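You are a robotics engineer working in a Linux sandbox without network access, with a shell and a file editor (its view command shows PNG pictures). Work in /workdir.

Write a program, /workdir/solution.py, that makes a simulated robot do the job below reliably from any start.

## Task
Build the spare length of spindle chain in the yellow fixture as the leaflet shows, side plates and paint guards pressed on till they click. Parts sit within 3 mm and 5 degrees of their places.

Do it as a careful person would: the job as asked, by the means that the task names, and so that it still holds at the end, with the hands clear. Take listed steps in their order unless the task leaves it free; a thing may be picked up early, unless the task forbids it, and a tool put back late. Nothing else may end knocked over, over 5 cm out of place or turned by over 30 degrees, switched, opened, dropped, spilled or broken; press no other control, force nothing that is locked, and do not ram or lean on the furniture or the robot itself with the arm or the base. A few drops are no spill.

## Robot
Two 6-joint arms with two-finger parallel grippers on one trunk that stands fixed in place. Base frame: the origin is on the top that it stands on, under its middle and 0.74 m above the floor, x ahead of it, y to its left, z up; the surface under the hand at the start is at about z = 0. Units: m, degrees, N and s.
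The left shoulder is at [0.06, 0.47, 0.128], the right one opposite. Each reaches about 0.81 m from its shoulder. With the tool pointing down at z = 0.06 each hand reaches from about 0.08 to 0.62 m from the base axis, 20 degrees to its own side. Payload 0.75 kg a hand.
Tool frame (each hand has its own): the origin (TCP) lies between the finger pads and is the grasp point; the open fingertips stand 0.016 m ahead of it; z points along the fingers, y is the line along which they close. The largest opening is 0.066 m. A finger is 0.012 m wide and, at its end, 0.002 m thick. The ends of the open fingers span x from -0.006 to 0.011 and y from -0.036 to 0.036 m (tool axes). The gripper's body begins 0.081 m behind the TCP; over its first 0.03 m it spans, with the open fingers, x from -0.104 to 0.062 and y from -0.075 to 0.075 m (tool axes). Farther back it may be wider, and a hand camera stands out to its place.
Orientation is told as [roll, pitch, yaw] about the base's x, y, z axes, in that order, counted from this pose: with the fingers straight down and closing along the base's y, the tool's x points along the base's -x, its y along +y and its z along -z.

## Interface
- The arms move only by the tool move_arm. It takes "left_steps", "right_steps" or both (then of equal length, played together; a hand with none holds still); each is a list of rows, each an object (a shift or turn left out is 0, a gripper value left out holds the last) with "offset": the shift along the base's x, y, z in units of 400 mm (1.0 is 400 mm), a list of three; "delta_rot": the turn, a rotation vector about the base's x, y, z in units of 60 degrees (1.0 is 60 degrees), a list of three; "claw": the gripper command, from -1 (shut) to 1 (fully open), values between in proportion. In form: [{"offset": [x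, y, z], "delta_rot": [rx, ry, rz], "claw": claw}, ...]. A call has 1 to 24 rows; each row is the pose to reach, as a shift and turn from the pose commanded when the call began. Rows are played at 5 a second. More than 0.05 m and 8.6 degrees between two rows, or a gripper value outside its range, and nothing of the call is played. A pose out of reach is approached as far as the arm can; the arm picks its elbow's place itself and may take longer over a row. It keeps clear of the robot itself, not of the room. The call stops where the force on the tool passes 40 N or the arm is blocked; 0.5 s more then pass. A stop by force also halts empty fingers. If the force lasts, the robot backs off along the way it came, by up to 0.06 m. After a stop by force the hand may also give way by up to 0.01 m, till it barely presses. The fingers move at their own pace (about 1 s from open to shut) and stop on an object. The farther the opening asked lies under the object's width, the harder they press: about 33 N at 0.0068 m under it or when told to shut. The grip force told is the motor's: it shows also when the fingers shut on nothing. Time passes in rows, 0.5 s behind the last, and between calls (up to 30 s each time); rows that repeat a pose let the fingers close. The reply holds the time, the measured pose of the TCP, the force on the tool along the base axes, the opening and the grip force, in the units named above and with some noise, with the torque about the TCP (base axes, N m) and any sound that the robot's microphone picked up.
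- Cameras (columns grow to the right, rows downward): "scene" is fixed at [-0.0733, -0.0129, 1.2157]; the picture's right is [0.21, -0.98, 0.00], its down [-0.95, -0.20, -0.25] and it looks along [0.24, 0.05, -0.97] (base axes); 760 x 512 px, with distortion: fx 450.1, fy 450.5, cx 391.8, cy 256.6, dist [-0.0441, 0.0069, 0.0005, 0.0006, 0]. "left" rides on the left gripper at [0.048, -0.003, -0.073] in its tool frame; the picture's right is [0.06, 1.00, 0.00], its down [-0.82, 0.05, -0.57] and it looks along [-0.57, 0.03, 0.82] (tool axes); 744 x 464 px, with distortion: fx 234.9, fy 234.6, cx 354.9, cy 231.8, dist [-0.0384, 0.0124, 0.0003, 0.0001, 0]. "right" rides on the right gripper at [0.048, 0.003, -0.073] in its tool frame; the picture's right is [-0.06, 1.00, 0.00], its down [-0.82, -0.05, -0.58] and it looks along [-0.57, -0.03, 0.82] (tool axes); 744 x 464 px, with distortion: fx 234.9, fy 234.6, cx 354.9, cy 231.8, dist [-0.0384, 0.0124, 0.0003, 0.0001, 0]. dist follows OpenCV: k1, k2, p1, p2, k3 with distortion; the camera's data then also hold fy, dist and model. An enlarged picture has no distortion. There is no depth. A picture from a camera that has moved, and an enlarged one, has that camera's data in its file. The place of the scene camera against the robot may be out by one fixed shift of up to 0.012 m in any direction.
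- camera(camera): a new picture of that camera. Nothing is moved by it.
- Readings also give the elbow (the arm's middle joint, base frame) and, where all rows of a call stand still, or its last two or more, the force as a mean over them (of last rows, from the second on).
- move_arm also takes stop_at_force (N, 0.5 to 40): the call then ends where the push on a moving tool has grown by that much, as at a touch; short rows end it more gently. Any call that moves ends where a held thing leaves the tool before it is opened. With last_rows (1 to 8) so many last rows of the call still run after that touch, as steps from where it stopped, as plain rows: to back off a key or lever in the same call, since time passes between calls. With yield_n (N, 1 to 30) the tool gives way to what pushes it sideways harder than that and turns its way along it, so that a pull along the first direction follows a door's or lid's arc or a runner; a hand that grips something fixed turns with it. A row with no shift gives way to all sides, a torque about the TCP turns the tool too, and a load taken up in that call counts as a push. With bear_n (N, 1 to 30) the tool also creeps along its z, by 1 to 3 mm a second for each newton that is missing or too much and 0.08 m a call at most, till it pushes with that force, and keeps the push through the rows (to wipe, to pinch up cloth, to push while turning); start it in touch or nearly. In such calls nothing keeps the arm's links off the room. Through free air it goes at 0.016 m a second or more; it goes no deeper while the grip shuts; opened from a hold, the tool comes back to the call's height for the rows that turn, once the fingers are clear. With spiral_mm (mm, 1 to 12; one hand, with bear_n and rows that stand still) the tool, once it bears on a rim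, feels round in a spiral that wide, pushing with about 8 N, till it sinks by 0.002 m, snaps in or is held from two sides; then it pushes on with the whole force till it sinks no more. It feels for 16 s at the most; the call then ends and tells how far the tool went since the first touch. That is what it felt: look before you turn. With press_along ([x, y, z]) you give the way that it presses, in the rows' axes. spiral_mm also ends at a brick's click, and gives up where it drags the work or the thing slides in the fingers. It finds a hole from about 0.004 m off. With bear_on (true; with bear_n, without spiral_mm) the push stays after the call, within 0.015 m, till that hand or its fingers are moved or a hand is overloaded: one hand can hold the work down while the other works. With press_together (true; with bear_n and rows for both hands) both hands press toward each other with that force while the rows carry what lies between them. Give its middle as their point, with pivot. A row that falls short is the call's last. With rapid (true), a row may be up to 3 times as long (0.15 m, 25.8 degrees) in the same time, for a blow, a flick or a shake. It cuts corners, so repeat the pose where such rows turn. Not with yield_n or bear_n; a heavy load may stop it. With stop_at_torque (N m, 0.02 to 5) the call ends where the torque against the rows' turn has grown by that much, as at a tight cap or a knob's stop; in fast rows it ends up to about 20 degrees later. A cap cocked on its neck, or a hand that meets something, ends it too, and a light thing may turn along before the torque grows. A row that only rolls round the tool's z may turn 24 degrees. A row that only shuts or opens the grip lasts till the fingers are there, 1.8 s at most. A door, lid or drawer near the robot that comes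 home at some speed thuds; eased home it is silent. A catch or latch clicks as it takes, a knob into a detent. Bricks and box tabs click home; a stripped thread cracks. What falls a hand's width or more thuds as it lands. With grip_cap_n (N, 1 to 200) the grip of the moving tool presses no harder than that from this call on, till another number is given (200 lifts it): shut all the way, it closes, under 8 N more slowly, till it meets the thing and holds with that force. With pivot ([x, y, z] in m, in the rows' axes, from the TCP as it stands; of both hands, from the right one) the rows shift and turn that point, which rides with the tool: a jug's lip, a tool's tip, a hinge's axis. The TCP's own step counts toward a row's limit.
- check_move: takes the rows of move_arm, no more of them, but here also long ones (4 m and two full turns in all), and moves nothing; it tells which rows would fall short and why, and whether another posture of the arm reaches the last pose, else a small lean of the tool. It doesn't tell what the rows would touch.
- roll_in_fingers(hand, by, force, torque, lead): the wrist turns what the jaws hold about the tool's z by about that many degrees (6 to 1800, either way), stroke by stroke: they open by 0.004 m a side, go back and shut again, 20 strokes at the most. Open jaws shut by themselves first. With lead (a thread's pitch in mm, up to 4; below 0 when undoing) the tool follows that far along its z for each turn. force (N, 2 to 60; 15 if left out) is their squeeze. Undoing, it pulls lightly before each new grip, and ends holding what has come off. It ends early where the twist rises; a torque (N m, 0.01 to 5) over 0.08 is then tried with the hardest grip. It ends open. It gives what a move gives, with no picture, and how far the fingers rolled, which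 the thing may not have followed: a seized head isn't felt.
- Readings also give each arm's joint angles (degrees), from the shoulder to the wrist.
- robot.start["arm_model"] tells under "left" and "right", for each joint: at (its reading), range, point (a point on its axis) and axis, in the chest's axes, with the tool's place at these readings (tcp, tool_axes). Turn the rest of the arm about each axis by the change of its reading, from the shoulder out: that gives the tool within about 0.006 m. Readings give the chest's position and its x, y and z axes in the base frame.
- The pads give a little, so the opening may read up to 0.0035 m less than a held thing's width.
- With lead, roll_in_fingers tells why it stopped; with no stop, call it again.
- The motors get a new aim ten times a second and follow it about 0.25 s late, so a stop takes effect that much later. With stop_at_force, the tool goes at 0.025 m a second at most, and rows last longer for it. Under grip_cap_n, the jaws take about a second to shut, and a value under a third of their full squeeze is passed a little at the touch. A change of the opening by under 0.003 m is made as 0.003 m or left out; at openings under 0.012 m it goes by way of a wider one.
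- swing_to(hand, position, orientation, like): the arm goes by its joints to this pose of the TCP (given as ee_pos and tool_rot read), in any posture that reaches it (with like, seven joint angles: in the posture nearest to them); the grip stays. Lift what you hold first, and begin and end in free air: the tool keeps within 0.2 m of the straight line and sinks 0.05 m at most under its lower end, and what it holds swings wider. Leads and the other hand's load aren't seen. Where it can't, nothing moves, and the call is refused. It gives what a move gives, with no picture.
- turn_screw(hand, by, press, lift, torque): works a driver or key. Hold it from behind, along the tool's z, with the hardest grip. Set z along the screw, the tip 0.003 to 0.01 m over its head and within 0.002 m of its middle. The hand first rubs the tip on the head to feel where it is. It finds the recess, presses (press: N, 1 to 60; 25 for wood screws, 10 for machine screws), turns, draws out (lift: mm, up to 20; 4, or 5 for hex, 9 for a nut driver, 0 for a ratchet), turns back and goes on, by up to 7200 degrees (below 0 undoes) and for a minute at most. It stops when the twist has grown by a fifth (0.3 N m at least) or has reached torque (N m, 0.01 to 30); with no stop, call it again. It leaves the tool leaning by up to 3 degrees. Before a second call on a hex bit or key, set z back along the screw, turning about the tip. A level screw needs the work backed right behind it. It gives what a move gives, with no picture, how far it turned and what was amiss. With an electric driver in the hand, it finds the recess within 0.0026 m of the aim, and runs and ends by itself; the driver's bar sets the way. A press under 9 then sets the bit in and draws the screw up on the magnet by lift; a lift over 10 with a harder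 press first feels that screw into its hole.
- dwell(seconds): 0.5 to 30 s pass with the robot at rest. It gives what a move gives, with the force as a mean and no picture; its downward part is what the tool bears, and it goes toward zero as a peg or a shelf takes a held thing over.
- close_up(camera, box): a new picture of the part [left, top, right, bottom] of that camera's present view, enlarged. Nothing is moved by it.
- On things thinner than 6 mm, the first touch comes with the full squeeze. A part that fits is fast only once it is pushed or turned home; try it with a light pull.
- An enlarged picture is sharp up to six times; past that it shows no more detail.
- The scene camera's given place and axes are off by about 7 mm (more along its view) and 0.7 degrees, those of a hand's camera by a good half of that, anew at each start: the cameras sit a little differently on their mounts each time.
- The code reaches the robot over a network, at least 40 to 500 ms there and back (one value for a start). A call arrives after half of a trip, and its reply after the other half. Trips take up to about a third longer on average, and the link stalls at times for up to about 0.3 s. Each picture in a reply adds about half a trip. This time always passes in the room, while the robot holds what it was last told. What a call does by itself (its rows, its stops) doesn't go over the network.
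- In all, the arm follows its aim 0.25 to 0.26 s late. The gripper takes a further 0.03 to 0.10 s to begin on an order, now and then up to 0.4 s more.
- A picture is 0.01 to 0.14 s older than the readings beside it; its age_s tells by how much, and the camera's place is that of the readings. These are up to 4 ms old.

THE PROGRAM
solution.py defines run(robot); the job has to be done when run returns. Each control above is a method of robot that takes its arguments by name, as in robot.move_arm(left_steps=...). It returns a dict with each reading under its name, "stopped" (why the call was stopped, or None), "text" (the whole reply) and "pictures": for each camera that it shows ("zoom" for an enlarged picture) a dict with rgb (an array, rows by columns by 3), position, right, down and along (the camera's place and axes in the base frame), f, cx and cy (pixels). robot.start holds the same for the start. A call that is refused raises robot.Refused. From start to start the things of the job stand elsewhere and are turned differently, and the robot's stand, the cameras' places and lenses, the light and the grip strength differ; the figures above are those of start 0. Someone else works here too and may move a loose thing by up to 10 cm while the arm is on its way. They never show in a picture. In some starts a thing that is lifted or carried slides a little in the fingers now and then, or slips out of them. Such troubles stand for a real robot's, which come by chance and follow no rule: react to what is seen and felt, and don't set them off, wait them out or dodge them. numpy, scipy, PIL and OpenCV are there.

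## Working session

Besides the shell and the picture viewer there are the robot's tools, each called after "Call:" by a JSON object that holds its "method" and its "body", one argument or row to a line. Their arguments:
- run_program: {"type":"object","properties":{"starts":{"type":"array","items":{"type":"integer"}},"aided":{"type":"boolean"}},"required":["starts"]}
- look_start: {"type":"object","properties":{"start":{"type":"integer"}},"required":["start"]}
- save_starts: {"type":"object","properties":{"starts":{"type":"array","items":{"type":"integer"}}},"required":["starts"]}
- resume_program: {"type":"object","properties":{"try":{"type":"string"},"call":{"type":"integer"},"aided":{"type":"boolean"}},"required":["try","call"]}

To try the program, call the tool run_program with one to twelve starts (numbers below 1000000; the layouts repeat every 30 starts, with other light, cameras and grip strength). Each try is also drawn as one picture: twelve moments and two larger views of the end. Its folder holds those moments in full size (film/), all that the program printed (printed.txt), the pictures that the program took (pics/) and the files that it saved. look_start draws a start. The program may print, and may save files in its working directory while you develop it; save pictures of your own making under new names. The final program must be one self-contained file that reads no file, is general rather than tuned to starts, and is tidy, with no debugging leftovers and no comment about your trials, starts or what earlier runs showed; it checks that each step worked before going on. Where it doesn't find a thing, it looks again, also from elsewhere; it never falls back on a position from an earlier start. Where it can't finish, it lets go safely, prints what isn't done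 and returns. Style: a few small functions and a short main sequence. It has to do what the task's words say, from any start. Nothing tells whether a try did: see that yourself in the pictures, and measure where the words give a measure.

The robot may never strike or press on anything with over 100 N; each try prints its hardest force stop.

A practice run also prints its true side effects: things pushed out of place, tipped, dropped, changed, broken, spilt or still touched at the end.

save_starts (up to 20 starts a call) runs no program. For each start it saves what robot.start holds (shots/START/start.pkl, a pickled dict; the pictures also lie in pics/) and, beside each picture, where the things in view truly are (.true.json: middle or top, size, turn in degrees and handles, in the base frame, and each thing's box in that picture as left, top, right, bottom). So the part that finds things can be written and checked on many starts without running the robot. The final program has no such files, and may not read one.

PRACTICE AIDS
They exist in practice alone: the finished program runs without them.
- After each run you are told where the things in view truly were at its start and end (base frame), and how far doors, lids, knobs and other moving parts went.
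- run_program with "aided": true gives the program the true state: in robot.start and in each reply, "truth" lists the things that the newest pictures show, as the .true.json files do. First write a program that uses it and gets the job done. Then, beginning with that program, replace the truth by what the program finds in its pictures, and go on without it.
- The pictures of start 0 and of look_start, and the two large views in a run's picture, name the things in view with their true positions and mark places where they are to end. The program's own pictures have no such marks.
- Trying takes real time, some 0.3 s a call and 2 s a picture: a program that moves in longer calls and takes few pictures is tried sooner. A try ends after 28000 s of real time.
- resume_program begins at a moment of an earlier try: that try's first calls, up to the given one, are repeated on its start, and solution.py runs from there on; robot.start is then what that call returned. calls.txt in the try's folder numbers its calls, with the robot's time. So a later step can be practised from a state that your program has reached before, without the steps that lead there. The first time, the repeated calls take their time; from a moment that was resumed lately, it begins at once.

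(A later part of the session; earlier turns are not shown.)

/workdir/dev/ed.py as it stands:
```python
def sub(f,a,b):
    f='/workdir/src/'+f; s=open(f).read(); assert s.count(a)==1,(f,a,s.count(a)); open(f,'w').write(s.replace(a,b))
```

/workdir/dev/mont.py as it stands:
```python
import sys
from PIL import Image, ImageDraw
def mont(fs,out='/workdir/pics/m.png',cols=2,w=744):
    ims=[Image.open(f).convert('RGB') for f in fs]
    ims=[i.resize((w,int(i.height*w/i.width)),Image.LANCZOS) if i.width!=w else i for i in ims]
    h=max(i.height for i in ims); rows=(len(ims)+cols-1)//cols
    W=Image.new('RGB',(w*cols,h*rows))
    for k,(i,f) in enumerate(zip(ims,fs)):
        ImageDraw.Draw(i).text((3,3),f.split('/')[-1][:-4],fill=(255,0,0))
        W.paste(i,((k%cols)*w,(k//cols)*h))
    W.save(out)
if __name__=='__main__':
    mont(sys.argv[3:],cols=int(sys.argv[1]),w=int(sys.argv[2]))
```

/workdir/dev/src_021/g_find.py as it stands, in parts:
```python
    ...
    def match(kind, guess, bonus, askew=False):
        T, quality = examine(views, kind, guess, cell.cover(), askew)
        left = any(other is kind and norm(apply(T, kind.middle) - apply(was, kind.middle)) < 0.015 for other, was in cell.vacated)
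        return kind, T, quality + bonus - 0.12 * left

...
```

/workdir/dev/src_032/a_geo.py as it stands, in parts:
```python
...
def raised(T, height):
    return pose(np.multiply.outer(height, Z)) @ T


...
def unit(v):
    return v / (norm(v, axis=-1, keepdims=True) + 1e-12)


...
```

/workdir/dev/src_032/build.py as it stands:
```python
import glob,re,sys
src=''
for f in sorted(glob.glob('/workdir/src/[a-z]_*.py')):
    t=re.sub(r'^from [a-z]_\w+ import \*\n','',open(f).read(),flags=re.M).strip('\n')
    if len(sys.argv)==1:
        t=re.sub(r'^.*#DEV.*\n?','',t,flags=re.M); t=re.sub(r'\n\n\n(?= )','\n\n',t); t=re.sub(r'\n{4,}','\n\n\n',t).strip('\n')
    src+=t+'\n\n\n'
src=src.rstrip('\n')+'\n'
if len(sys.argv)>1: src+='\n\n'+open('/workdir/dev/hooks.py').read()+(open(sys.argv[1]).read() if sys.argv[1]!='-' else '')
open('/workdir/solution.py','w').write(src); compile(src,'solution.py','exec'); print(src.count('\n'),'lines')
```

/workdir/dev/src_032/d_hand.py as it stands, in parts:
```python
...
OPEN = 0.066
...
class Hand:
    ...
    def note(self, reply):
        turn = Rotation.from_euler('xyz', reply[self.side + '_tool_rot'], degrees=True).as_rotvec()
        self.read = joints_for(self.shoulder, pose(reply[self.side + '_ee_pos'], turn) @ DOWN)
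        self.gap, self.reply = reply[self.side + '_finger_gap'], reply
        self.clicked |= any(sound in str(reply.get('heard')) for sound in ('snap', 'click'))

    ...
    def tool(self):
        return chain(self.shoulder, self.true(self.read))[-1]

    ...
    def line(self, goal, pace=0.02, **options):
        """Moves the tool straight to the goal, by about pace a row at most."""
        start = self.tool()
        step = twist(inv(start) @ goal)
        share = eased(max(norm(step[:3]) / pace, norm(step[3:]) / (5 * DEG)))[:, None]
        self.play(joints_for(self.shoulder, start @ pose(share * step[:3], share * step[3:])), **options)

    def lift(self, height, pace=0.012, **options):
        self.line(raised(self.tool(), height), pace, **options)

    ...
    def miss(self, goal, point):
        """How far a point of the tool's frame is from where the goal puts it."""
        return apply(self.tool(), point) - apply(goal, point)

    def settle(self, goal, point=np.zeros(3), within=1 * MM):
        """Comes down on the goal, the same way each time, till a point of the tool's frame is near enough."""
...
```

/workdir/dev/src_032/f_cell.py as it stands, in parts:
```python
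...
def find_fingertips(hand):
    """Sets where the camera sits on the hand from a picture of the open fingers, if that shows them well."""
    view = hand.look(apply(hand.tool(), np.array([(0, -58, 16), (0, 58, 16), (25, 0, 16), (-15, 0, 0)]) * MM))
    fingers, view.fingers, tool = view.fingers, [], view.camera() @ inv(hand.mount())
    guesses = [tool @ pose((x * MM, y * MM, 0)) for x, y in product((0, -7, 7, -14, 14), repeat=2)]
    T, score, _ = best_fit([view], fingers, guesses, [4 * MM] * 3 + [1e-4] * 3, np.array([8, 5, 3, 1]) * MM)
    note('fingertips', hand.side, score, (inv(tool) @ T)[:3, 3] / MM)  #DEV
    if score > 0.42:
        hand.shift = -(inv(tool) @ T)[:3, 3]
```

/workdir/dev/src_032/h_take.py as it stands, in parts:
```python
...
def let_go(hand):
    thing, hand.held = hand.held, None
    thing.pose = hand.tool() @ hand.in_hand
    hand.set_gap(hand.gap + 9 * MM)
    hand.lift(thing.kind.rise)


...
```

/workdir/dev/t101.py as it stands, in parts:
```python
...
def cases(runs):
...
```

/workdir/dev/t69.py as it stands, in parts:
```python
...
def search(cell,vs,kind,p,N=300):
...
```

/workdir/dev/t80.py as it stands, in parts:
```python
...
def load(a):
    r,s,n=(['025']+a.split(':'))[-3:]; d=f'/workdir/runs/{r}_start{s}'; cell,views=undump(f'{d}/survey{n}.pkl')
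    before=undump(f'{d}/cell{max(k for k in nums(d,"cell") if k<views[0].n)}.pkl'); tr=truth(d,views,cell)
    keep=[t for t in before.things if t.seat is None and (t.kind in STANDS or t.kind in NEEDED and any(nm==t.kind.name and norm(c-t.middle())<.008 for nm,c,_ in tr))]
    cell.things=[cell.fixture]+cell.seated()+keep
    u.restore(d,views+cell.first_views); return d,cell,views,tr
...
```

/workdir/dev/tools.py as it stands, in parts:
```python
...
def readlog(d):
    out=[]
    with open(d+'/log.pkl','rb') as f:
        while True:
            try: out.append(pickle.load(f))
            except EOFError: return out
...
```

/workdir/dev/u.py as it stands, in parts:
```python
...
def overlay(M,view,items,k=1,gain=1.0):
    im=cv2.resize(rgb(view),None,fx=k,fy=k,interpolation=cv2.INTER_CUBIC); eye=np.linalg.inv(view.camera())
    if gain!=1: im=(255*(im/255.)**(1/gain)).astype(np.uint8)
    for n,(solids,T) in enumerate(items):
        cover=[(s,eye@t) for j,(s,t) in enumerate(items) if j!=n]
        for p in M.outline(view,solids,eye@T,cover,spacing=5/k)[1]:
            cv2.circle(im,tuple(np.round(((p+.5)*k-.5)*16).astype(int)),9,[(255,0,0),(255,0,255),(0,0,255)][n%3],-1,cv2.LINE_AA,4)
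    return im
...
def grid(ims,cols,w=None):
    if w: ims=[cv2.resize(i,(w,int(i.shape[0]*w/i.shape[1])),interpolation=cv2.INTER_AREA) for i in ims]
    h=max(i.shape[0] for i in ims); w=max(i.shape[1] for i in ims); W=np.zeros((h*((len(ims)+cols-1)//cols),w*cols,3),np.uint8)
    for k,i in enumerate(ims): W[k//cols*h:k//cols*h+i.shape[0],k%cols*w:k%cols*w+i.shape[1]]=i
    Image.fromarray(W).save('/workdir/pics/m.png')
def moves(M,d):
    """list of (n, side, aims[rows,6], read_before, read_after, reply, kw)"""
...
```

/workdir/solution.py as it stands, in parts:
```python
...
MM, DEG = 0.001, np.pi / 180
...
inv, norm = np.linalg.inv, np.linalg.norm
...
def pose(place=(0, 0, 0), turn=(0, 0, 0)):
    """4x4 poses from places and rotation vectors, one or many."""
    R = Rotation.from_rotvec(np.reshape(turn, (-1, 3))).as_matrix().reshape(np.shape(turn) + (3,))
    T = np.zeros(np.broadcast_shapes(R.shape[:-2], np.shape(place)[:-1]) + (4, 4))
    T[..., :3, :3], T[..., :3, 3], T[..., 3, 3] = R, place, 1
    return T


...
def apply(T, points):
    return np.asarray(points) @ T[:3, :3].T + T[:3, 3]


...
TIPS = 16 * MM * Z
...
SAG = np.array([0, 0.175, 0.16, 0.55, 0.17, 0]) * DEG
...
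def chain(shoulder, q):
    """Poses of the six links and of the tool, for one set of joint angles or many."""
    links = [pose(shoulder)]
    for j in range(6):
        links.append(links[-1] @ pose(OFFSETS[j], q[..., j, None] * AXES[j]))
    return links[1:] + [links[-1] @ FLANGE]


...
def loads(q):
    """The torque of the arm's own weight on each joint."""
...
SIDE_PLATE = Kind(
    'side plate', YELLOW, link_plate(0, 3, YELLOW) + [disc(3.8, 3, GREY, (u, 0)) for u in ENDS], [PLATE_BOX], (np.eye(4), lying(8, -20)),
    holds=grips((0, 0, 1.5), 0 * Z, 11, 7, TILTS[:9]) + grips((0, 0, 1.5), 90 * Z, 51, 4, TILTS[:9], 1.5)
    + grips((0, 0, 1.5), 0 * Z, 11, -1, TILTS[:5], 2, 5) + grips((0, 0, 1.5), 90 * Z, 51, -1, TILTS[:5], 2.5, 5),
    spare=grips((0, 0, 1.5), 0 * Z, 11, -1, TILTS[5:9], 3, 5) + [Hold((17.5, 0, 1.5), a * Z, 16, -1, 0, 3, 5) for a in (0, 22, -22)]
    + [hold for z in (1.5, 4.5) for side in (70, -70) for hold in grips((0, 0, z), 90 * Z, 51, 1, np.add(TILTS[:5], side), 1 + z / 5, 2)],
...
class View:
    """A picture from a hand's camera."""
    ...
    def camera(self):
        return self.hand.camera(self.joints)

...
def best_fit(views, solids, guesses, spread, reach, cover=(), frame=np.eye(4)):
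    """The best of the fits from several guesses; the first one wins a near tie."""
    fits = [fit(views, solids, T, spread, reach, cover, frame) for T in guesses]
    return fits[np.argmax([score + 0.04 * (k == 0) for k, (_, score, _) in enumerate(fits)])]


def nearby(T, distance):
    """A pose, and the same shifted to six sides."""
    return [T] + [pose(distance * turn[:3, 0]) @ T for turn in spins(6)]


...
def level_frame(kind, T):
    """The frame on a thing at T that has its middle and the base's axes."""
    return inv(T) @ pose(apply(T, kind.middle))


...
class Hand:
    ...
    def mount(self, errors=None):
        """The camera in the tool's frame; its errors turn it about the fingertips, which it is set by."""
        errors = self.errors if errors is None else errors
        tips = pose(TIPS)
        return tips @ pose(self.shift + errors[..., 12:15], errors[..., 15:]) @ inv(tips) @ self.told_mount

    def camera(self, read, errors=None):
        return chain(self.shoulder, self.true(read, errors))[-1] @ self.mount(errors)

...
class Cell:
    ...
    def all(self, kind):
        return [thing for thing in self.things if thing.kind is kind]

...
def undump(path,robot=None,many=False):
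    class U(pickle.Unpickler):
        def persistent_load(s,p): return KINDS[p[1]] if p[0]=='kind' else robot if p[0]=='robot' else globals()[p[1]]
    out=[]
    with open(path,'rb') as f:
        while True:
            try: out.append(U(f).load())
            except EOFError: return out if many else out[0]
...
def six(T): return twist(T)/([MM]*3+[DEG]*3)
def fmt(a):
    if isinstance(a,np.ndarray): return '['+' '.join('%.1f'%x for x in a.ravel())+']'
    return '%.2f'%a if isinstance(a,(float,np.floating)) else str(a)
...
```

View /workdir/pics/m.png

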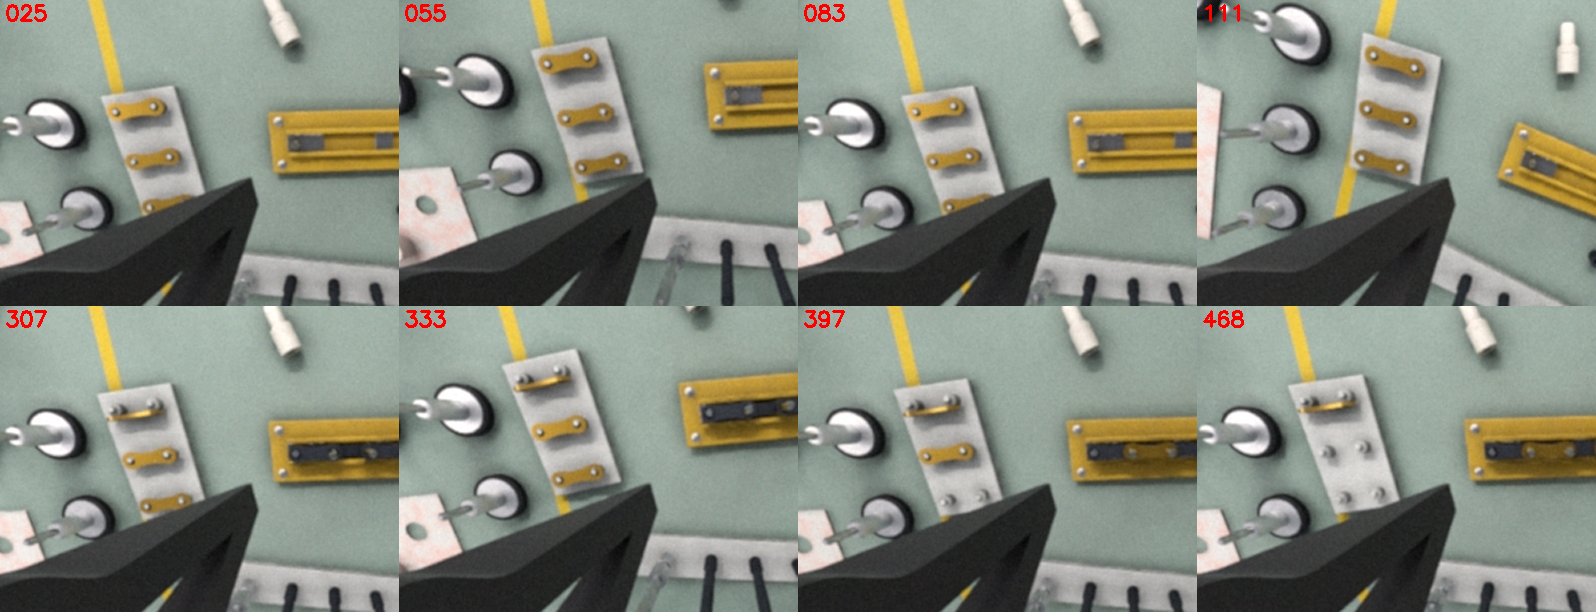

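```bash
cd /workdir && rm -f pics/m.png; P=runs/032_start20/pics; python3 dev/mont.py 2 744 $P/283_zoom.png $P/286_zoom.png runs/033_start20/o0269.jpg runs/033_start20/o0272.jpg; cat $P/283_zoom.json $P/286_zoom.json
```

```text
{"position": [0.2318, -0.3245, 0.1508], "right": [-0.9978, -0.0612, -0.0284], "down": [-0.0672, 0.856, 0.5127], "along": [-0.007, 0.5134, -0.8581], "f": 707.1, "cx": 394.5, "cy": 470.2, "age_s": 0.106}{"position": [0.2253, -0.3229, 0.1153], "right": [-0.9972, -0.0711, -0.023], "down": [-0.0728, 0.8535, 0.516], "along": [-0.017, 0.5162, -0.8563], "f": 797.6, "cx": 395.1, "cy": 413.1, "age_s": 0.096}
```

View /workdir/pics/m.png

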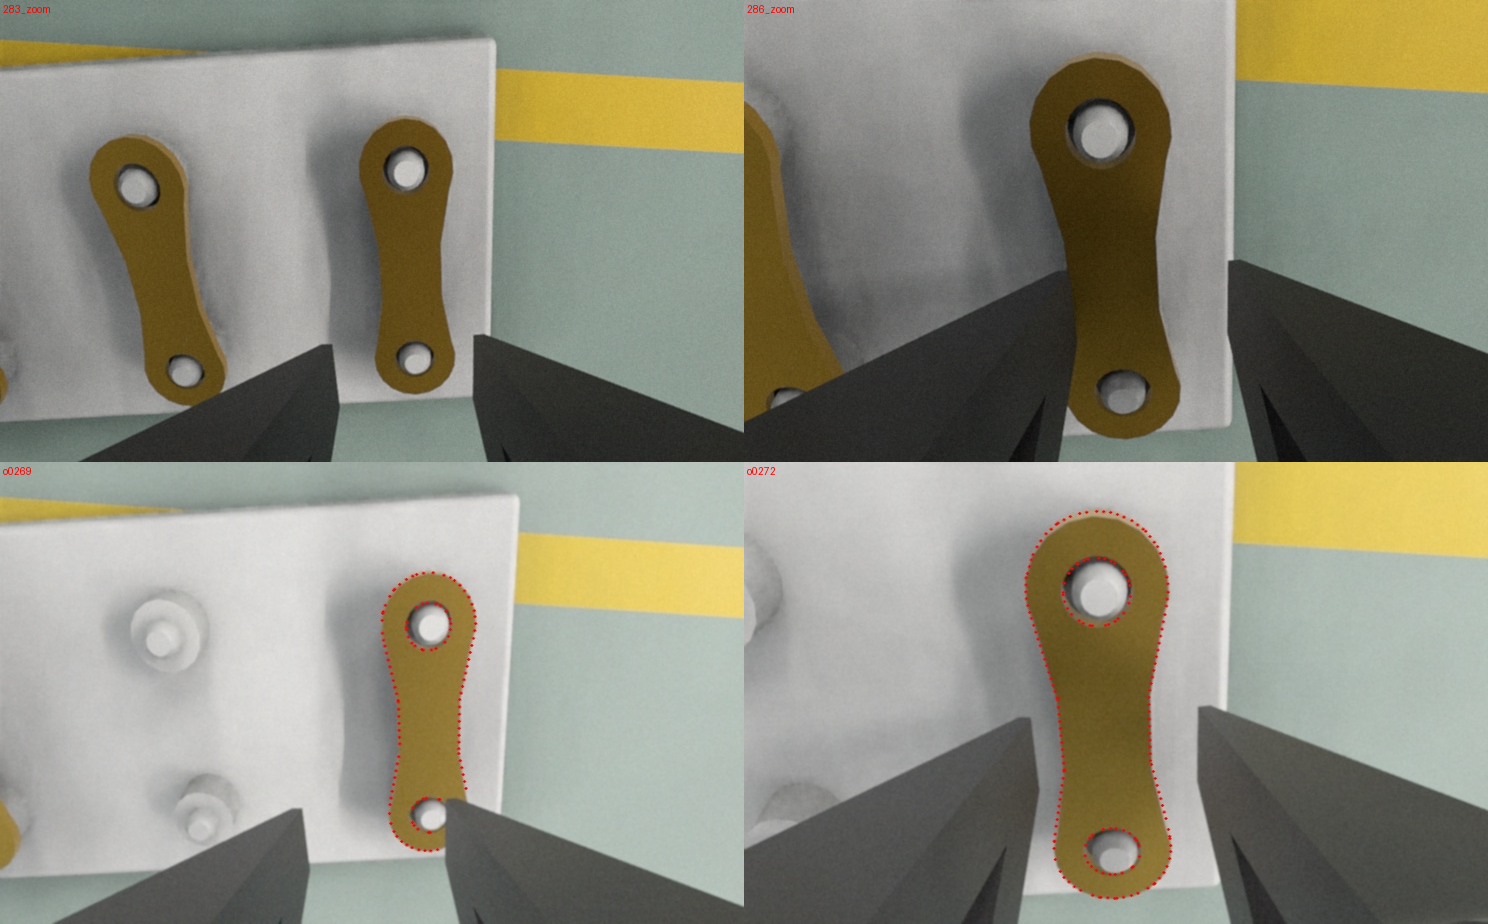

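```bash
cd /workdir && cat > dev/t103.py <<'EOF'
import sys,os; sys.path[:0]=['/workdir','/workdir/dev']
from u import *
import solution as M
from solution import *
cell=undump('runs/033_start20/cell229.pkl'); hand=cell.hands[1]; hand.gap=.0196
def pic(f):
    p=json.load(open(f+'.json')); p['rgb']=np.array(Image.open(f+'.png').convert('RGB')); return p
pl=min(cell.all(SIDE_PLATE),key=lambda t:t.pose[0,3]); print('believed',six(pl.pose),'shift',hand.shift/MM)
ims=[]
for n,widely in (('283',True),('286',False)):
    v=View(pic(f'runs/032_start20/pics/{n}_zoom'),hand,True); tool=v.camera()@inv(hand.mount()); print(n,'tool',six(tool)[:3],'tips',apply(tool,TIPS)/MM)
    for dx in (-16,-12,-8,-4,0,4,8):
        G=pose((dx*MM,0,0))@pl.pose
        T,s,_=best_fit([v],SIDE_PLATE.solids,nearby(G,(9 if widely else 3)*MM),[5*MM,5*MM,2*MM,.01,.01,.1],np.array((7,4,2,1) if widely else (3,1.5,1))*MM,(),level_frame(SIDE_PLATE,G))
        print('  ',dx,'%.2f'%s,six(T))
        if dx in(-12,0): ims.append(overlay(M,v,[(SIDE_PLATE.solids,T),(v.fingers,tool)],1,1.3))
grid(ims,2)
EOF
rm -f pics/m.png; python3 dev/t103.py; grep -n " s " runs/032_start20/calls.txt | sed -n 255,275p | tr '\n' ';'
```

```text
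believed [ 230.62 -274.55   20.42    0.41   -0.35   96.89] shift [-0.56 -0.69 -1.24]
283 tool [ 224.17 -271.98   76.37] tips [ 224.16 -271.83   60.37]
   -16 0.67 [ 223.11 -274.68   18.89    0.39   -0.32   96.8 ]
   -12 0.67 [ 223.11 -274.68   18.89    0.39   -0.32   96.8 ]
   -8 0.67 [ 223.11 -274.68   18.89    0.39   -0.32   96.8 ]
   -4 0.67 [ 223.11 -274.69   18.89    0.39   -0.32   96.8 ]
   0 0.67 [ 223.12 -274.69   18.89    0.39   -0.32   96.8 ]
   4 0.67 [ 223.11 -274.69   18.89    0.39   -0.32   96.8 ]
   8 0.67 [ 223.12 -274.69   18.9     0.39   -0.32   96.8 ]
286 tool [ 217.81 -270.92   41.31] tips [ 217.78 -270.8    25.31]
   -16 0.26 [ 222.15 -274.17   18.68    0.36   -0.42   94.74]
   -12 0.58 [ 222.99 -274.61   19.46    0.36   -0.43   96.67]
   -8 0.56 [ 223.   -275.01   20.05    0.36   -0.27   96.64]
   -4 0.58 [ 222.99 -275.01   20.06    0.34   -0.26   96.66]
   0 0.53 [ 223.06 -274.39   19.07    0.64   -0.43   97.34]
   4 0.08 [ 234.05 -275.11   20.91    0.43   -0.3    97.33]
   8 0.08 [ 234.57 -275.25   20.96    0.45   -0.34   95.83]
255:255 530.1 s move_arm;256:256 532.4 s move_arm;257:257 532.6 s camera;258:258 538.2 s move_arm;259:259 539.3 s move_arm;260:260 539.4 s camera;261:261 543.0 s move_arm;262:262 543.2 s camera;263:263 547.0 s move_arm;264:264 547.2 s camera;265:265 550.6 s move_arm;266:266 550.8 s camera;267:267 554.2 s move_arm;268:268 554.4 s camera;269:269 557.5 s move_arm;270:270 557.7 s camera;271:271 563.4 s move_arm;272:272 564.5 s move_arm;273:273 564.6 s camera;274:274 568.4 s move_arm;275:275 568.6 s camera;
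```

View /workdir/pics/m.png

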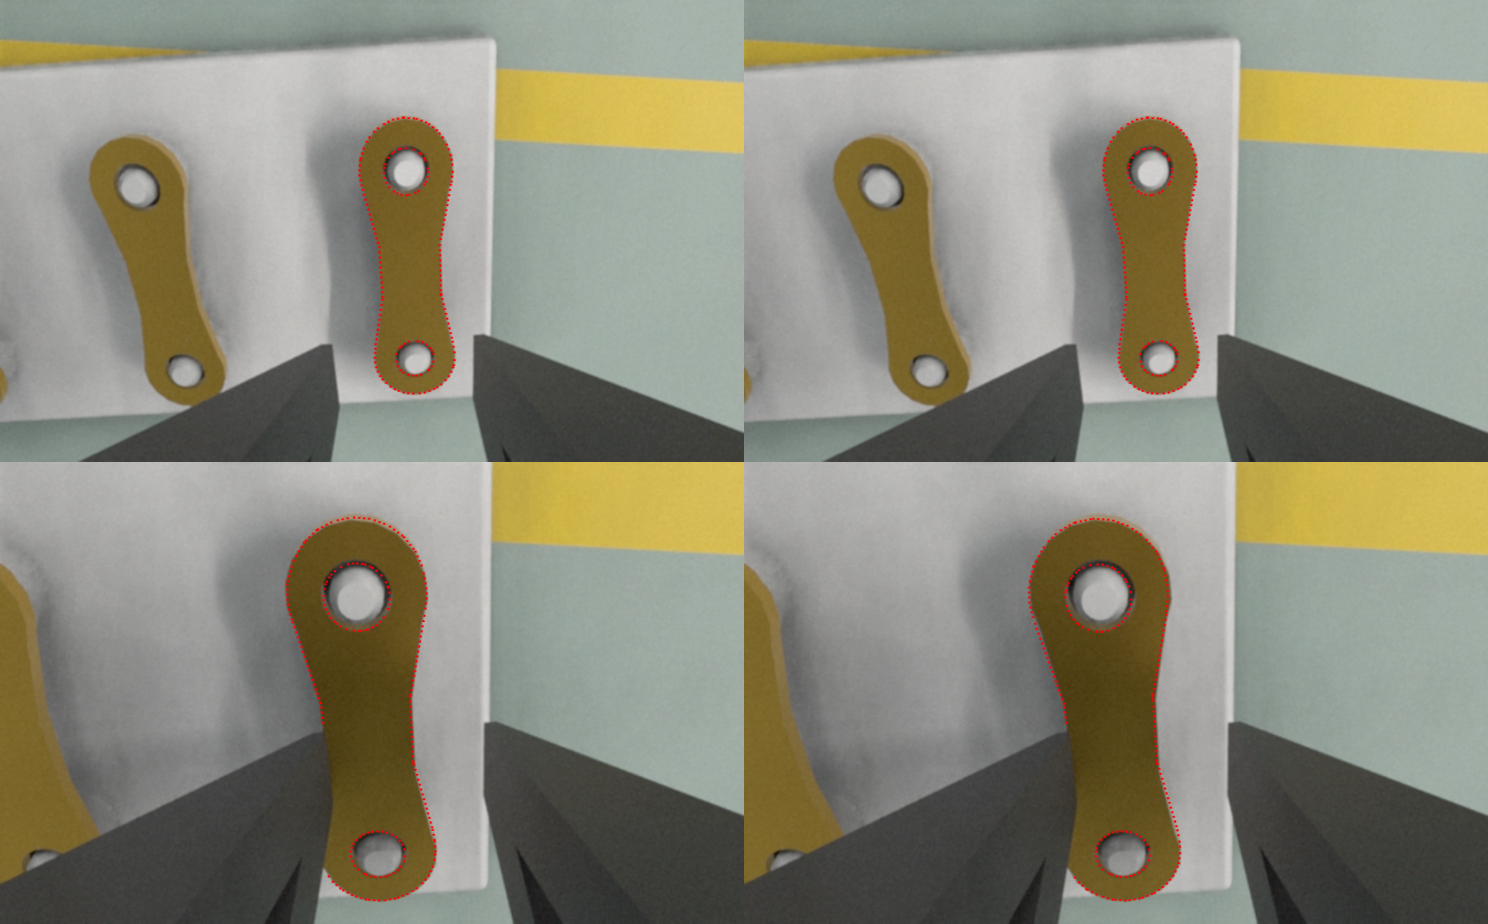

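```bash
cd /workdir && python3 - <<'EOF'
import glob,re,numpy as np
rows=[]
for f in sorted(glob.glob('runs/02[345]_*/notes.txt')+glob.glob('runs/03[03]_*/notes.txt')):
    take=''
    for l in open(f):
        if ' TAKE ' in l: take=' '.join(l.split()[3:7])
        m=re.search(r'gripped (\S+) miss=\[(.*?)\] F=\[(.*?)\]',l)
        if m: rows.append((f.split('/')[1],l.split()[0],take,float(m[1]),np.array(m[2].split(),float),np.array(m[3].split(),float)))
M=np.array([r[4] for r in rows]); print(len(rows)); print(np.percentile(abs(M[:,:3]),[50,90,99,100],axis=0))
for r in rows:
    if np.hypot(*r[4][:2])>2.6: print(*r)
EOF
grep -n "gripped" src/h_take.py | cut -c1-250; python3 - <<'EOF'
import sys,glob,re,collections; sys.path[:0]=['/workdir/dev','/workdir/src']
from tools import readlog
c=collections.Counter()
for d in sorted(glob.glob('/workdir/runs/02[345]_*')+glob.glob('/workdir/runs/03[03]_*')):
    for n,name,kw,r,_ in readlog(d):
        if name in('move_arm','swing_to'):
            for l in r['text'].split('\n'):
                if not re.match(r'(time|left_|right_|chest)',l): c[re.sub(r'[-\d.]+','#',l)[:170]]+=1
for k,v in c.most_common(30): print(v,k)
EOF
```

```text
865
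[[0.5   0.4   0.7  ]
 [1.4   1.2   1.96 ]
 [2.872 2.736 3.736]
 [5.4   5.4   6.   ]]
023_start60 171 roller link right 39 14.0 [ 4.   0.1 -4.1 -0.7  0.6 -0.7] [-0.2  0.1  3.7]
023_start60 335 silver spindle right 3 10.1 [ 2.7  0.8 -1.3  0.2  0.1  0.1] [ 0.3 -1.2  1.8]
023_start60 411 black spindle right 3 10.1 [ 3.9 -1.  -0.8  0.4  0.3  0.3] [ 0.1 -0.6  4.3]
023_start60 433 black spindle left 3 10.1 [ 2.7  1.3  1.3  0.   0.4 -0. ] [0.1 1.5 1.9]
023_start60 613 paint guard right 89 41.0 [ 0.5 -2.6 -2.2  0.4 -0.2  0.3] [-1.9 -0.8  1.4]
023_start64 77 pin link right 0 40.6 [ 0.3 -4.5  0.2  0.4  0.   0.3] [ 0.  -1.2  3.9]
023_start65 359 black spindle right 0 10.1 [-4.5  0.3 -3.2 -0.  -0.2 -0.4] [1.6 1.3 1. ]
023_start65 404 black spindle right 3 9.9 [-3.5  0.2 -0.4 -0.1 -0.1 -0.1] [0.  0.4 2.1]
025_start120 414 side plate right 18 10.4 [-0.4 -3.3  3.6  0.6 -0.2  0.3] [ 0.5 -4.1 11.9]
025_start121 336 side plate right 21 10.4 [ 3.5  1.6  6.  -0.3  0.1  0.2] [-1.9 -2.1  3.3]
025_start121 558 side plate right 24 0.0 [ 5.4 -1.8 -1.4  0.6  0.7  0.7] [-1.3 -2.3  8.8]
025_start121 616 side plate right 24 0.0 [ 1.7  2.7  1.4 -0.1  0.3  0.1] [-1.7 -1.3  6.9]
025_start121 785 side plate left 25 49.8 [-1.2  4.   2.  -0.6 -0.1 -0.1] [-1.6  2.6  8.1]
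025_start123 486 side plate left 18 10.3 [-0.9 -2.8  1.6  0.7 -0.  -0.3] [-1.4 -0.3  9.3]
025_start123 584 silver spindle left 10 10.2 [-2.8 -2.   2.2  0.2 -0.3 -0.2] [ 0.1 -0.5  3.2]
025_start125 380 side plate right 24 49.9 [-1.2 -4.1  3.   0.2 -0.3  0.2] [1.7 1.1 8. ]
025_start125 600 paint guard left 0 19.2 [-0.6  3.1  0.4 -0.6  0.1  0.4] [-1.4 -1.8  4.3]
025_start126 313 side plate right 24 49.8 [ 0.5  4.1  3.7 -0.3 -0.3 -0.1] [-3.3 -2.5  9.9]
025_start126 397 side plate right 24 49.6 [-0.6  4.7  1.8 -0.5 -0.6 -0.6] [0.4 1.7 7. ]
025_start130 741 pin link left 52 41.1 [-2.1  1.8  0.9 -0.3  0.4  0. ] [ 1.  -2.3  7.4]
025_start130 1006 side plate left 18 10.4 [-0.6 -5.4  2.1  0.4 -0.   0.3] [-3.5  1.3  9. ]
025_start131 434 black spindle left 3 10.3 [ 3.9 -0.8  2.  -0.1  0.6 -0.1] [-0.7  0.7  3.2]
030_start156 602 paint guard right 90 41.2 [-1.1 -2.4 -0.5  0.3  0.1  0. ] [0.  0.9 0.4]
030_start168 386 side plate right 2 10.6 [-3.9 -0.2  1.8 -0.5  0.2  0.1] [-0.2  1.1  2.4]
030_start168 450 silver spindle right 3 10.4 [2.6 1.3 2.1 0.  0.3 0.2] [-1.2 -1.   1.9]
030_start168 495 black spindle right 0 10.1 [-3.   0.1  2.8 -0.2  0.   0.1] [ 0.8 -0.7  4.2]
030_start169 228 roller link left 57 49.7 [ 0.1 -2.6  0.7 -0.   0.6  0.4] [-0.9  0.9  4.9]
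111:    note('gripped', hand.gap * 1000, miss=six(inv(thing.pose @ hold.tool) @ hand.tool()), F=hand.force())  #DEV
10920 left joints allow a turn about the tool's z of: [#, #]
9861 right joints allow a turn about the tool's z of: [#, #]
525 stops so far: #, the hardest at # N
209 heard: snap
50 the left tool went since the first touch: [#, #, #]
28 stopped in row # (left hand): it sank and bears again, or is held from two sides; the commanded pose is now the measured one
19 stopped in row # (left hand): the held thing left the tool; the commanded pose is now the measured one
12 stopped in row # (right hand): the held thing left the tool; the commanded pose is now the measured one
10 heard: thud
10 the right tool went since the first touch: [#, #, #]
10 stopped in row # (right hand): the force on the tool changed by as much as was asked; the commanded pose now lies on the row's line, as far along as the tool got
9 stopped in row # (right hand): it sank and bears again, or is held from two sides; the commanded pose is now the measured one
8 stopped in row # (left hand): the force on the tool passed its limit at # N (the readings are from after the stop); the commanded pose is now the measured one
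7 stopped in row # (left hand): the force on the tool changed by as much as was asked; the commanded pose now lies on the row's line, as far along as the tool got
1 heard: pop, pop
1 heard: thud, thud
```

```bash
cd /workdir && cat > dev/t104.py <<'EOF'
import sys,os; sys.path[:0]=['/workdir','/workdir/dev']
from u import *
import solution as M
from solution import *
sh={'left':np.array([.06,.47,.128]),'right':np.array([.06,-.47,.128])}
for d in sys.argv[1:]:
    L=readlog('runs/'+d); print(d)
    # does the idle hand move when the other one is stopped?
    last=None; out=[]
    for n,name,kw,r,_ in L:
        if name=='move_arm':
            s='left' if 'left_steps' in kw else 'right'; o='right' if s=='left' else 'left'
            if last is not None:
                dd=(np.array(r[o+'_ee_pos'])-last[o+'_ee_pos'])*1000
                if norm(dd)>1.0 or r['stopped']: out.append(f"{n}{s[0]}{'STOP' if r['stopped'] else ''}{fmt(dd)}")
        if name in('move_arm','swing_to','start'): last=r
    print(' idle:',' '.join(out[:14]))
    for side in sh:
        res=[]
        for n,s,q,a,b,r,kw in moves(M,'runs/'+d):
            if s==side and not r['stopped'] and len(q)>4 and abs(r[s+'_ft_force'][2])<4:
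                aim=q[-1]+SAG*loads(b); res.append(np.r_[n,(chain(sh[s],b)[-1]-chain(sh[s],aim)[-1])[:3,3]/MM])
        res=np.array(res)
        print(' ',side,' '.join('%d%s'%(c[0,0],fmt(np.median(c[:,1:],0))) for c in np.array_split(res,8)))
EOF
python3 dev/t104.py 030_start168 023_start60 023_start65 033_start20 025_start131
```

```text
030_start168
 idle: 28r[-0.5 0.9 0.1] 48rSTOP[0.0 0.1 0.0] 74lSTOP[0.0 0.0 0.0] 102l[-0.8 -0.4 -0.5] 128lSTOP[0.0 0.0 0.1] 405l[-0.7 -0.3 -0.8] 586l[-0.7 0.0 -1.0] 633rSTOP[0.0 0.1 -0.1] 639l[0.3 -0.2 1.0] 659r[-0.6 0.7 0.4]
  left 4[2.2 -1.3 2.6] 86[2.8 -0.9 6.1] 142[2.2 -0.6 4.9] 194[0.3 -0.3 5.2] 241[2.2 -0.1 6.1] 296[1.9 -0.2 6.2] 486[2.0 0.9 5.3] 601[2.1 -0.8 -0.8]
  right 2[-0.3 2.7 2.4] 249[0.2 4.1 3.1] 356[-0.5 5.1 8.7] 404[-0.5 3.2 4.4] 489[-0.7 3.9 4.7] 529[0.1 3.4 1.9] 655[-0.2 0.2 5.7] 714[-0.3 0.2 3.1]
023_start60
 idle: 158lSTOP[0.0 0.0 0.0] 165r[0.2 0.0 1.2] 238l[-0.8 -0.5 -0.5]
  left 4[2.7 -1.5 4.6] 63[2.7 -1.2 5.3] 108[1.9 -1.0 4.9] 157[2.4 -0.3 5.5] 307[1.5 0.5 4.5] 430[0.7 0.1 4.9] 481[0.4 0.5 3.8] 539[-0.1 0.2 1.5]
  right 2[-1.7 0.1 3.1] 187[-3.6 0.2 7.8] 217[-2.8 -0.8 6.4] 264[-3.9 -0.7 8.2] 344[-3.8 -1.3 7.7] 372[-2.0 -1.2 6.4] 558[-2.9 -0.9 5.3] 589[-3.9 -0.5 2.4]
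023_start65
 idle: 21r[-0.8 0.2 -0.6] 28r[-0.6 0.9 0.4] 65lSTOP[0.0 -0.2 0.0] 87lSTOP[0.0 0.0 0.0] 177r[-0.7 0.8 -0.2] 491r[-0.7 0.9 -0.4]
  left 4[0.5 -0.9 1.0] 74[1.7 -1.1 5.0] 113[1.9 -0.8 8.4] 147[1.1 -0.7 5.5] 279[0.3 -1.8 6.2] 397[1.1 -0.2 6.1] 456[1.4 0.2 5.3] 538[0.9 -0.4 4.6]
  right 2[1.7 1.5 2.6] 188[0.6 4.8 5.4] 229[1.0 4.4 6.8] 272[1.3 2.7 3.5] 326[1.2 2.0 3.6] 368[1.1 2.8 4.0] 498[1.1 2.8 2.6] 581[0.2 2.7 0.9]
033_start20
 idle: 140lSTOP[0.0 0.0 0.0] 188r[-1.0 0.4 -0.5] 209l[-1.1 -0.4 -0.3] 248rSTOP[0.0 0.0 0.1] 327l[-0.7 -0.7 -0.5]
  left 4[0.2 -0.8 0.5] 40[1.0 -0.9 1.1] 82[0.5 -1.7 5.7] 108[2.7 -1.1 8.9] 131[1.6 -1.2 9.8] 153[0.5 -0.8 5.8] 179[1.9 -0.9 5.4] 223[1.6 -2.9 1.9]
  right 2[0.5 1.0 0.6] 69[-0.8 1.9 1.9] 231[0.3 1.7 6.1] 260[0.5 1.6 3.7] 291[-1.1 3.0 8.6] 318[-1.3 0.6 5.4] 357[-0.9 0.2 6.2] 379[0.5 0.1 5.3]
025_start131
 idle: 191r[-0.5 0.9 0.3] 350l[-0.8 -0.3 -0.6] 428l[-1.0 -0.1 0.0] 617r[-0.7 0.6 -0.4] 624r[-0.3 1.0 0.3]
  left 4[1.2 -1.0 5.1] 94[3.1 -1.3 8.5] 137[1.6 -0.6 3.5] 203[2.6 -0.2 7.9] 252[1.6 0.2 4.2] 500[1.6 0.5 2.2] 552[1.4 -0.5 0.8] 653[1.0 0.0 0.4]
  right 2[-0.1 2.5 7.0] 54[0.1 1.6 2.6] 295[-0.8 2.7 7.8] 343[0.6 -0.1 5.9] 406[-0.0 1.0 5.0] 477[0.5 1.1 3.4] 596[1.6 1.0 2.4] 724[0.3 1.2 3.7]
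```

```bash
cd /workdir && cat dev/ed.py && sed -n 95,135p src/h_take.py | cut -c1-200 && grep -n "def settle" -B1 -A14 src/d_hand.py | cut -c1-200
```

```text
def sub(f,a,b):
    f='/workdir/src/'+f; s=open(f).read(); assert s.count(a)==1,(f,a,s.count(a)); open(f,'w').write(s.replace(a,b))
    thing.pose = T if score > least else thing.pose
    return score > least


def take(cell, plan):
    """Looks at the thing from above and from close by, grips it and lifts it."""
    hand, thing, hold, kind = plan.hand, plan.thing, plan.hold, plan.thing.kind
    note('TAKE', kind.name, hand.side, (kind.holds + kind.spare).index(hold), plan.cost, thing.middle() * 1000, plan.goal[:3, 3] * 1000)  #DEV
    thing.pose = plan.start
    cell.move(hand, raised(thing.pose @ hold.tool, kind.rise), hold.opening)
    for widely, heights in ((True, (kind.rise - 0.004, 0.012)), (False, (-hold.sink,))):
        if not spot(hand, thing, widely, [5 * MM, 5 * MM, 2 * MM, 0.01, 0.01, 0.1], (), 0.24 if kind in cell.upset else 0.3):
            give_up(cell, plan, f'a {kind.name} is not where it was')
        for height in heights:
            hand.line(raised(thing.pose @ hold.tool, height), 0.012)
    hand.set_gap(0)
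    note('gripped', hand.gap * 1000, miss=six(inv(thing.pose @ hold.tool) @ hand.tool()), F=hand.force())  #DEV
    if not hold.width - 4.5 * MM < hand.gap < hold.width + 2 * MM:
        hand.set_gap(hold.opening)
        give_up(cell, plan, f'the fingers missed a {kind.name}')
    hand.held, hand.in_hand = thing, inv(hand.tool()) @ thing.pose
    hand.in_hand[1, 3] -= apply(hand.in_hand, hold.contact)[1]
    cell.vacated.append((kind, thing.pose))
    hand.lift(kind.rise)
    note('lifted', hand.gap * 1000)  #DEV


def give_up(cell, plan, why):
    """Draws the open fingers back from a thing, which has to be found anew."""
    plan.hand.line(raised(plan.thing.pose @ plan.hold.tool, plan.thing.kind.rise), 0.012)
    cell.lose(plan.thing)
    cell.vacated.append((plan.thing.kind, plan.thing.pose))
    raise Trouble(why)


def let_go(hand):
    thing, hand.held = hand.held, None
    thing.pose = hand.tool() @ hand.in_hand
    hand.set_gap(hand.gap + 9 * MM)
    hand.lift(thing.kind.rise)

105-
106:    def settle(self, goal, point=np.zeros(3), within=1 * MM):
107-        """Comes down on the goal, the same way each time, till a point of the tool's frame is near enough."""
108-        q = joints_for(self.shoulder, goal)
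109-        back = joints_for(self.shoulder, raised(goal, 8 * MM)) - q
110-        back = np.copysign(np.maximum(abs(back), 0.35 * DEG), back)
111-        for k in range(10):
112-            self.play(q + np.outer([1, 1, 1, 0.6, 0.3, 0.1, 0, 0, 0], back))
113-            note('  settle', miss=self.miss(goal, point) * 1000, q=(self.joints() - q) / DEG * 10)  #DEV
114-            if norm(self.miss(goal, point) * (1, 1, 0.3)) < within * (1 + k / 16):
115-                break
116-            self.lag = (self.lag + max(0.3, 0.8 - 0.2 * k) * (self.joints() - q)).clip(-2 * DEG, 2 * DEG)
117-
118-    def set_gap(self, gap):
119-        """Opens or shuts the fingers while the arm stands."""
120-        self.send([claw(gap)], self.aim)
```

```bash
cd /workdir && ls runs/032_start23/pics/*.png | sed 's/.*\///;s/.png//' | sort -n | awk -F_ '$1>30 && $1<330' | tr '\n' ' '
```

```text
032_right 034_right 038_left 042_left 045_left 047_left 050_left 052_left 055_right 058_right 060_right 063_right 067_zoom 070_zoom 076_left 077_zoom 080_zoom 091_zoom 094_zoom 096_zoom 100_zoom 107_left 108_zoom 110_zoom 118_zoom 122_zoom 127_zoom 132_zoom 144_left 148_left 150_left 152_left 154_left 157_left 159_right 162_right 164_right 167_right 171_left 174_left 176_left 179_left 181_left 183_left 186_right 189_right 192_right 194_right 198_left 201_left 203_left 205_left 207_left 210_left 212_right 215_right 217_right 219_right 223_left 226_left 228_left 230_left 232_left 235_left 237_right 239_right 241_right 243_right 247_zoom 252_zoom 263_left 267_left 269_left 271_left 273_left 275_left 277_right 280_right 283_right 285_right 288_left 291_left 293_left 295_left 297_left 299_left 303_right 306_right 308_right 310_right 320_left 323_left 325_left 327_left 329_left 
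```

```bash
cd /workdir && python3 - <<'EOF'
import sys; sys.path.insert(0,'dev')
from ed import sub
sub('f_cell.py','''    guesses = [tool @ pose((x * MM, y * MM, 0)) for x, y in product((0, -7, 7, -14, 14), repeat=2)]
    T, score, _ = best_fit([view], fingers, guesses, [4 * MM] * 3 + [1e-4] * 3, np.array([8, 5, 3, 1]) * MM)
''','''    ray, spread, aside = unit(TIPS - hand.mount()[:3, 3]), [6 * MM] * 3 + [1e-4] * 3, (0, -7, 7, -14, 14)
    guesses = [tool @ pose((x * X + y * Y + far * ray) * MM) for x, y, far in product(aside, aside, (0, -10, 10))]
    T = best_fit([view], fingers, guesses, spread, np.array([8, 5, 3, 1]) * MM)[0]
    guesses = [T @ pose(far * MM * ray) for far in (0, -4, 4, -8, 8, -12, 12, -16, 16)]
    T, score, _ = best_fit([view], fingers, guesses, spread, np.array([4, 2, 1]) * MM)
''')
sub('d_hand.py','''    def set_gap(self, gap):''','''    def close_in(self, goal):
        """Moves the tool straight to a goal in free air, and corrects if the fingertips come to rest beside it."""
        self.line(goal, 0.012)
        note('  close_in', miss=self.miss(goal, TIPS) * 1000)  #DEV
        if norm(self.miss(goal, TIPS)[:2]) > 2.2 * MM:
            self.settle(goal, TIPS, 1.6 * MM)

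    def set_gap(self, gap):''')
sub('h_take.py','''    for widely, heights in ((True, (kind.rise - 0.004, 0.012)), (False, (-hold.sink,))):
''','''    for widely, heights in ((True, (kind.rise - 0.004, 0.012)), (False, ())):
''')
sub('h_take.py','''            hand.line(raised(thing.pose @ hold.tool, height), 0.012)
    hand.set_gap(0)
''','''            hand.close_in(raised(thing.pose @ hold.tool, height))
    hand.line(raised(thing.pose @ hold.tool, -hold.sink), 0.012)
    hand.set_gap(0)
''')
sub('h_take.py','''def let_go(hand):
    thing, hand.held = hand.held, None
    thing.pose = hand.tool() @ hand.in_hand
    hand.set_gap(hand.gap + 9 * MM)
''','''def let_go(hand):
    """Opens the fingers and lifts them clear; where something hems them in, they ease off and open higher up."""
    thing, hand.held, gap = hand.held, None, min(hand.gap + 9 * MM, OPEN)
    thing.pose = hand.tool() @ hand.in_hand
    hand.set_gap(gap)
    if hand.gap < gap - 5 * MM:
        note('HEMMED', hand.gap * 1000)  #DEV
        hand.set_gap(max(hand.gap, 12 * MM))
        hand.lift(8 * MM, 0.004)
        hand.set_gap(gap)
''')
EOF
python3 src/build.py - && cat > dev/t105.py <<'EOF'
# robustness of the fingertip search against a displaced mount
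from t101 import *
R=np.random.default_rng(int(sys.argv[1]))
runs=sorted(glob.glob('runs/033_*')+glob.glob('runs/030_*')+glob.glob('runs/023_*'))[int(sys.argv[1])::2]
bad=0;N=0;t=time.time()
for d,hand,view in cases(runs):
    F=view.fingers
    def look(p): view.fingers=F; return view
    hand.look=look; find_fingertips(hand); s0=hand.shift.copy(); m0=hand.told_mount.copy(); out=[]
    for k in range(2):
        off=unit(R.normal(0,1,3)*(1,.7,1))*R.uniform(12,19)*MM
        hand.told_mount=pose(s0-off)@m0; hand.shift=np.zeros(3); find_fingertips(hand); e=norm(hand.shift-off)/MM; N+=1
        if e>1.5: bad+=1; out.append((fmt(off/MM),round(e,1)))
    if out or '24' in d or norm(s0)>.011: print(d[5:],hand.side,fmt(s0/MM),out,flush=True)
print(bad,'of',N,(time.time()-t)/N/1.5)
EOF
(timeout 500 python3 dev/t105.py 0 > /tmp/a0.txt 2>&1 &); timeout 500 python3 dev/t105.py 1 > /tmp/a1.txt 2>&1; sleep 5; cat /tmp/a0.txt /tmp/a1.txt; rm -f pics/m.png; P=runs/032_start23/pics; python3 dev/mont.py 3 530 $P/{127_zoom,132_zoom,144_left,247_zoom,252_zoom,263_left}.png
```

```text
1884 lines
023_start49 right [-6.1 -9.3 1.2] []
030_start156 left [8.2 -1.1 -11.9] []
030_start164 right [-3.2 -0.5 0.7] [('[3.8 -0.9 -14.9]', np.float64(33.5))]
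030_start166 right [-2.4 -4.4 -2.6] [('[15.0 4.2 10.0]', np.float64(18.5))]
030_start168 right [-7.7 -1.8 3.5] [('[3.3 -3.1 -18.3]', np.float64(50.4))]
023_start71 right [-7.9 -1.4 -1.6] [('[1.0 3.4 -17.5]', np.float64(29.0))]
023_start77 left [-7.5 1.1 6.2] [('[7.6 1.3 -16.0]', np.float64(27.3))]
033_start24 left [2.6 -1.8 -14.8] []
033_start24 right [-3.5 -5.6 0.5] []
2 of 52 1.3552586268156004
```

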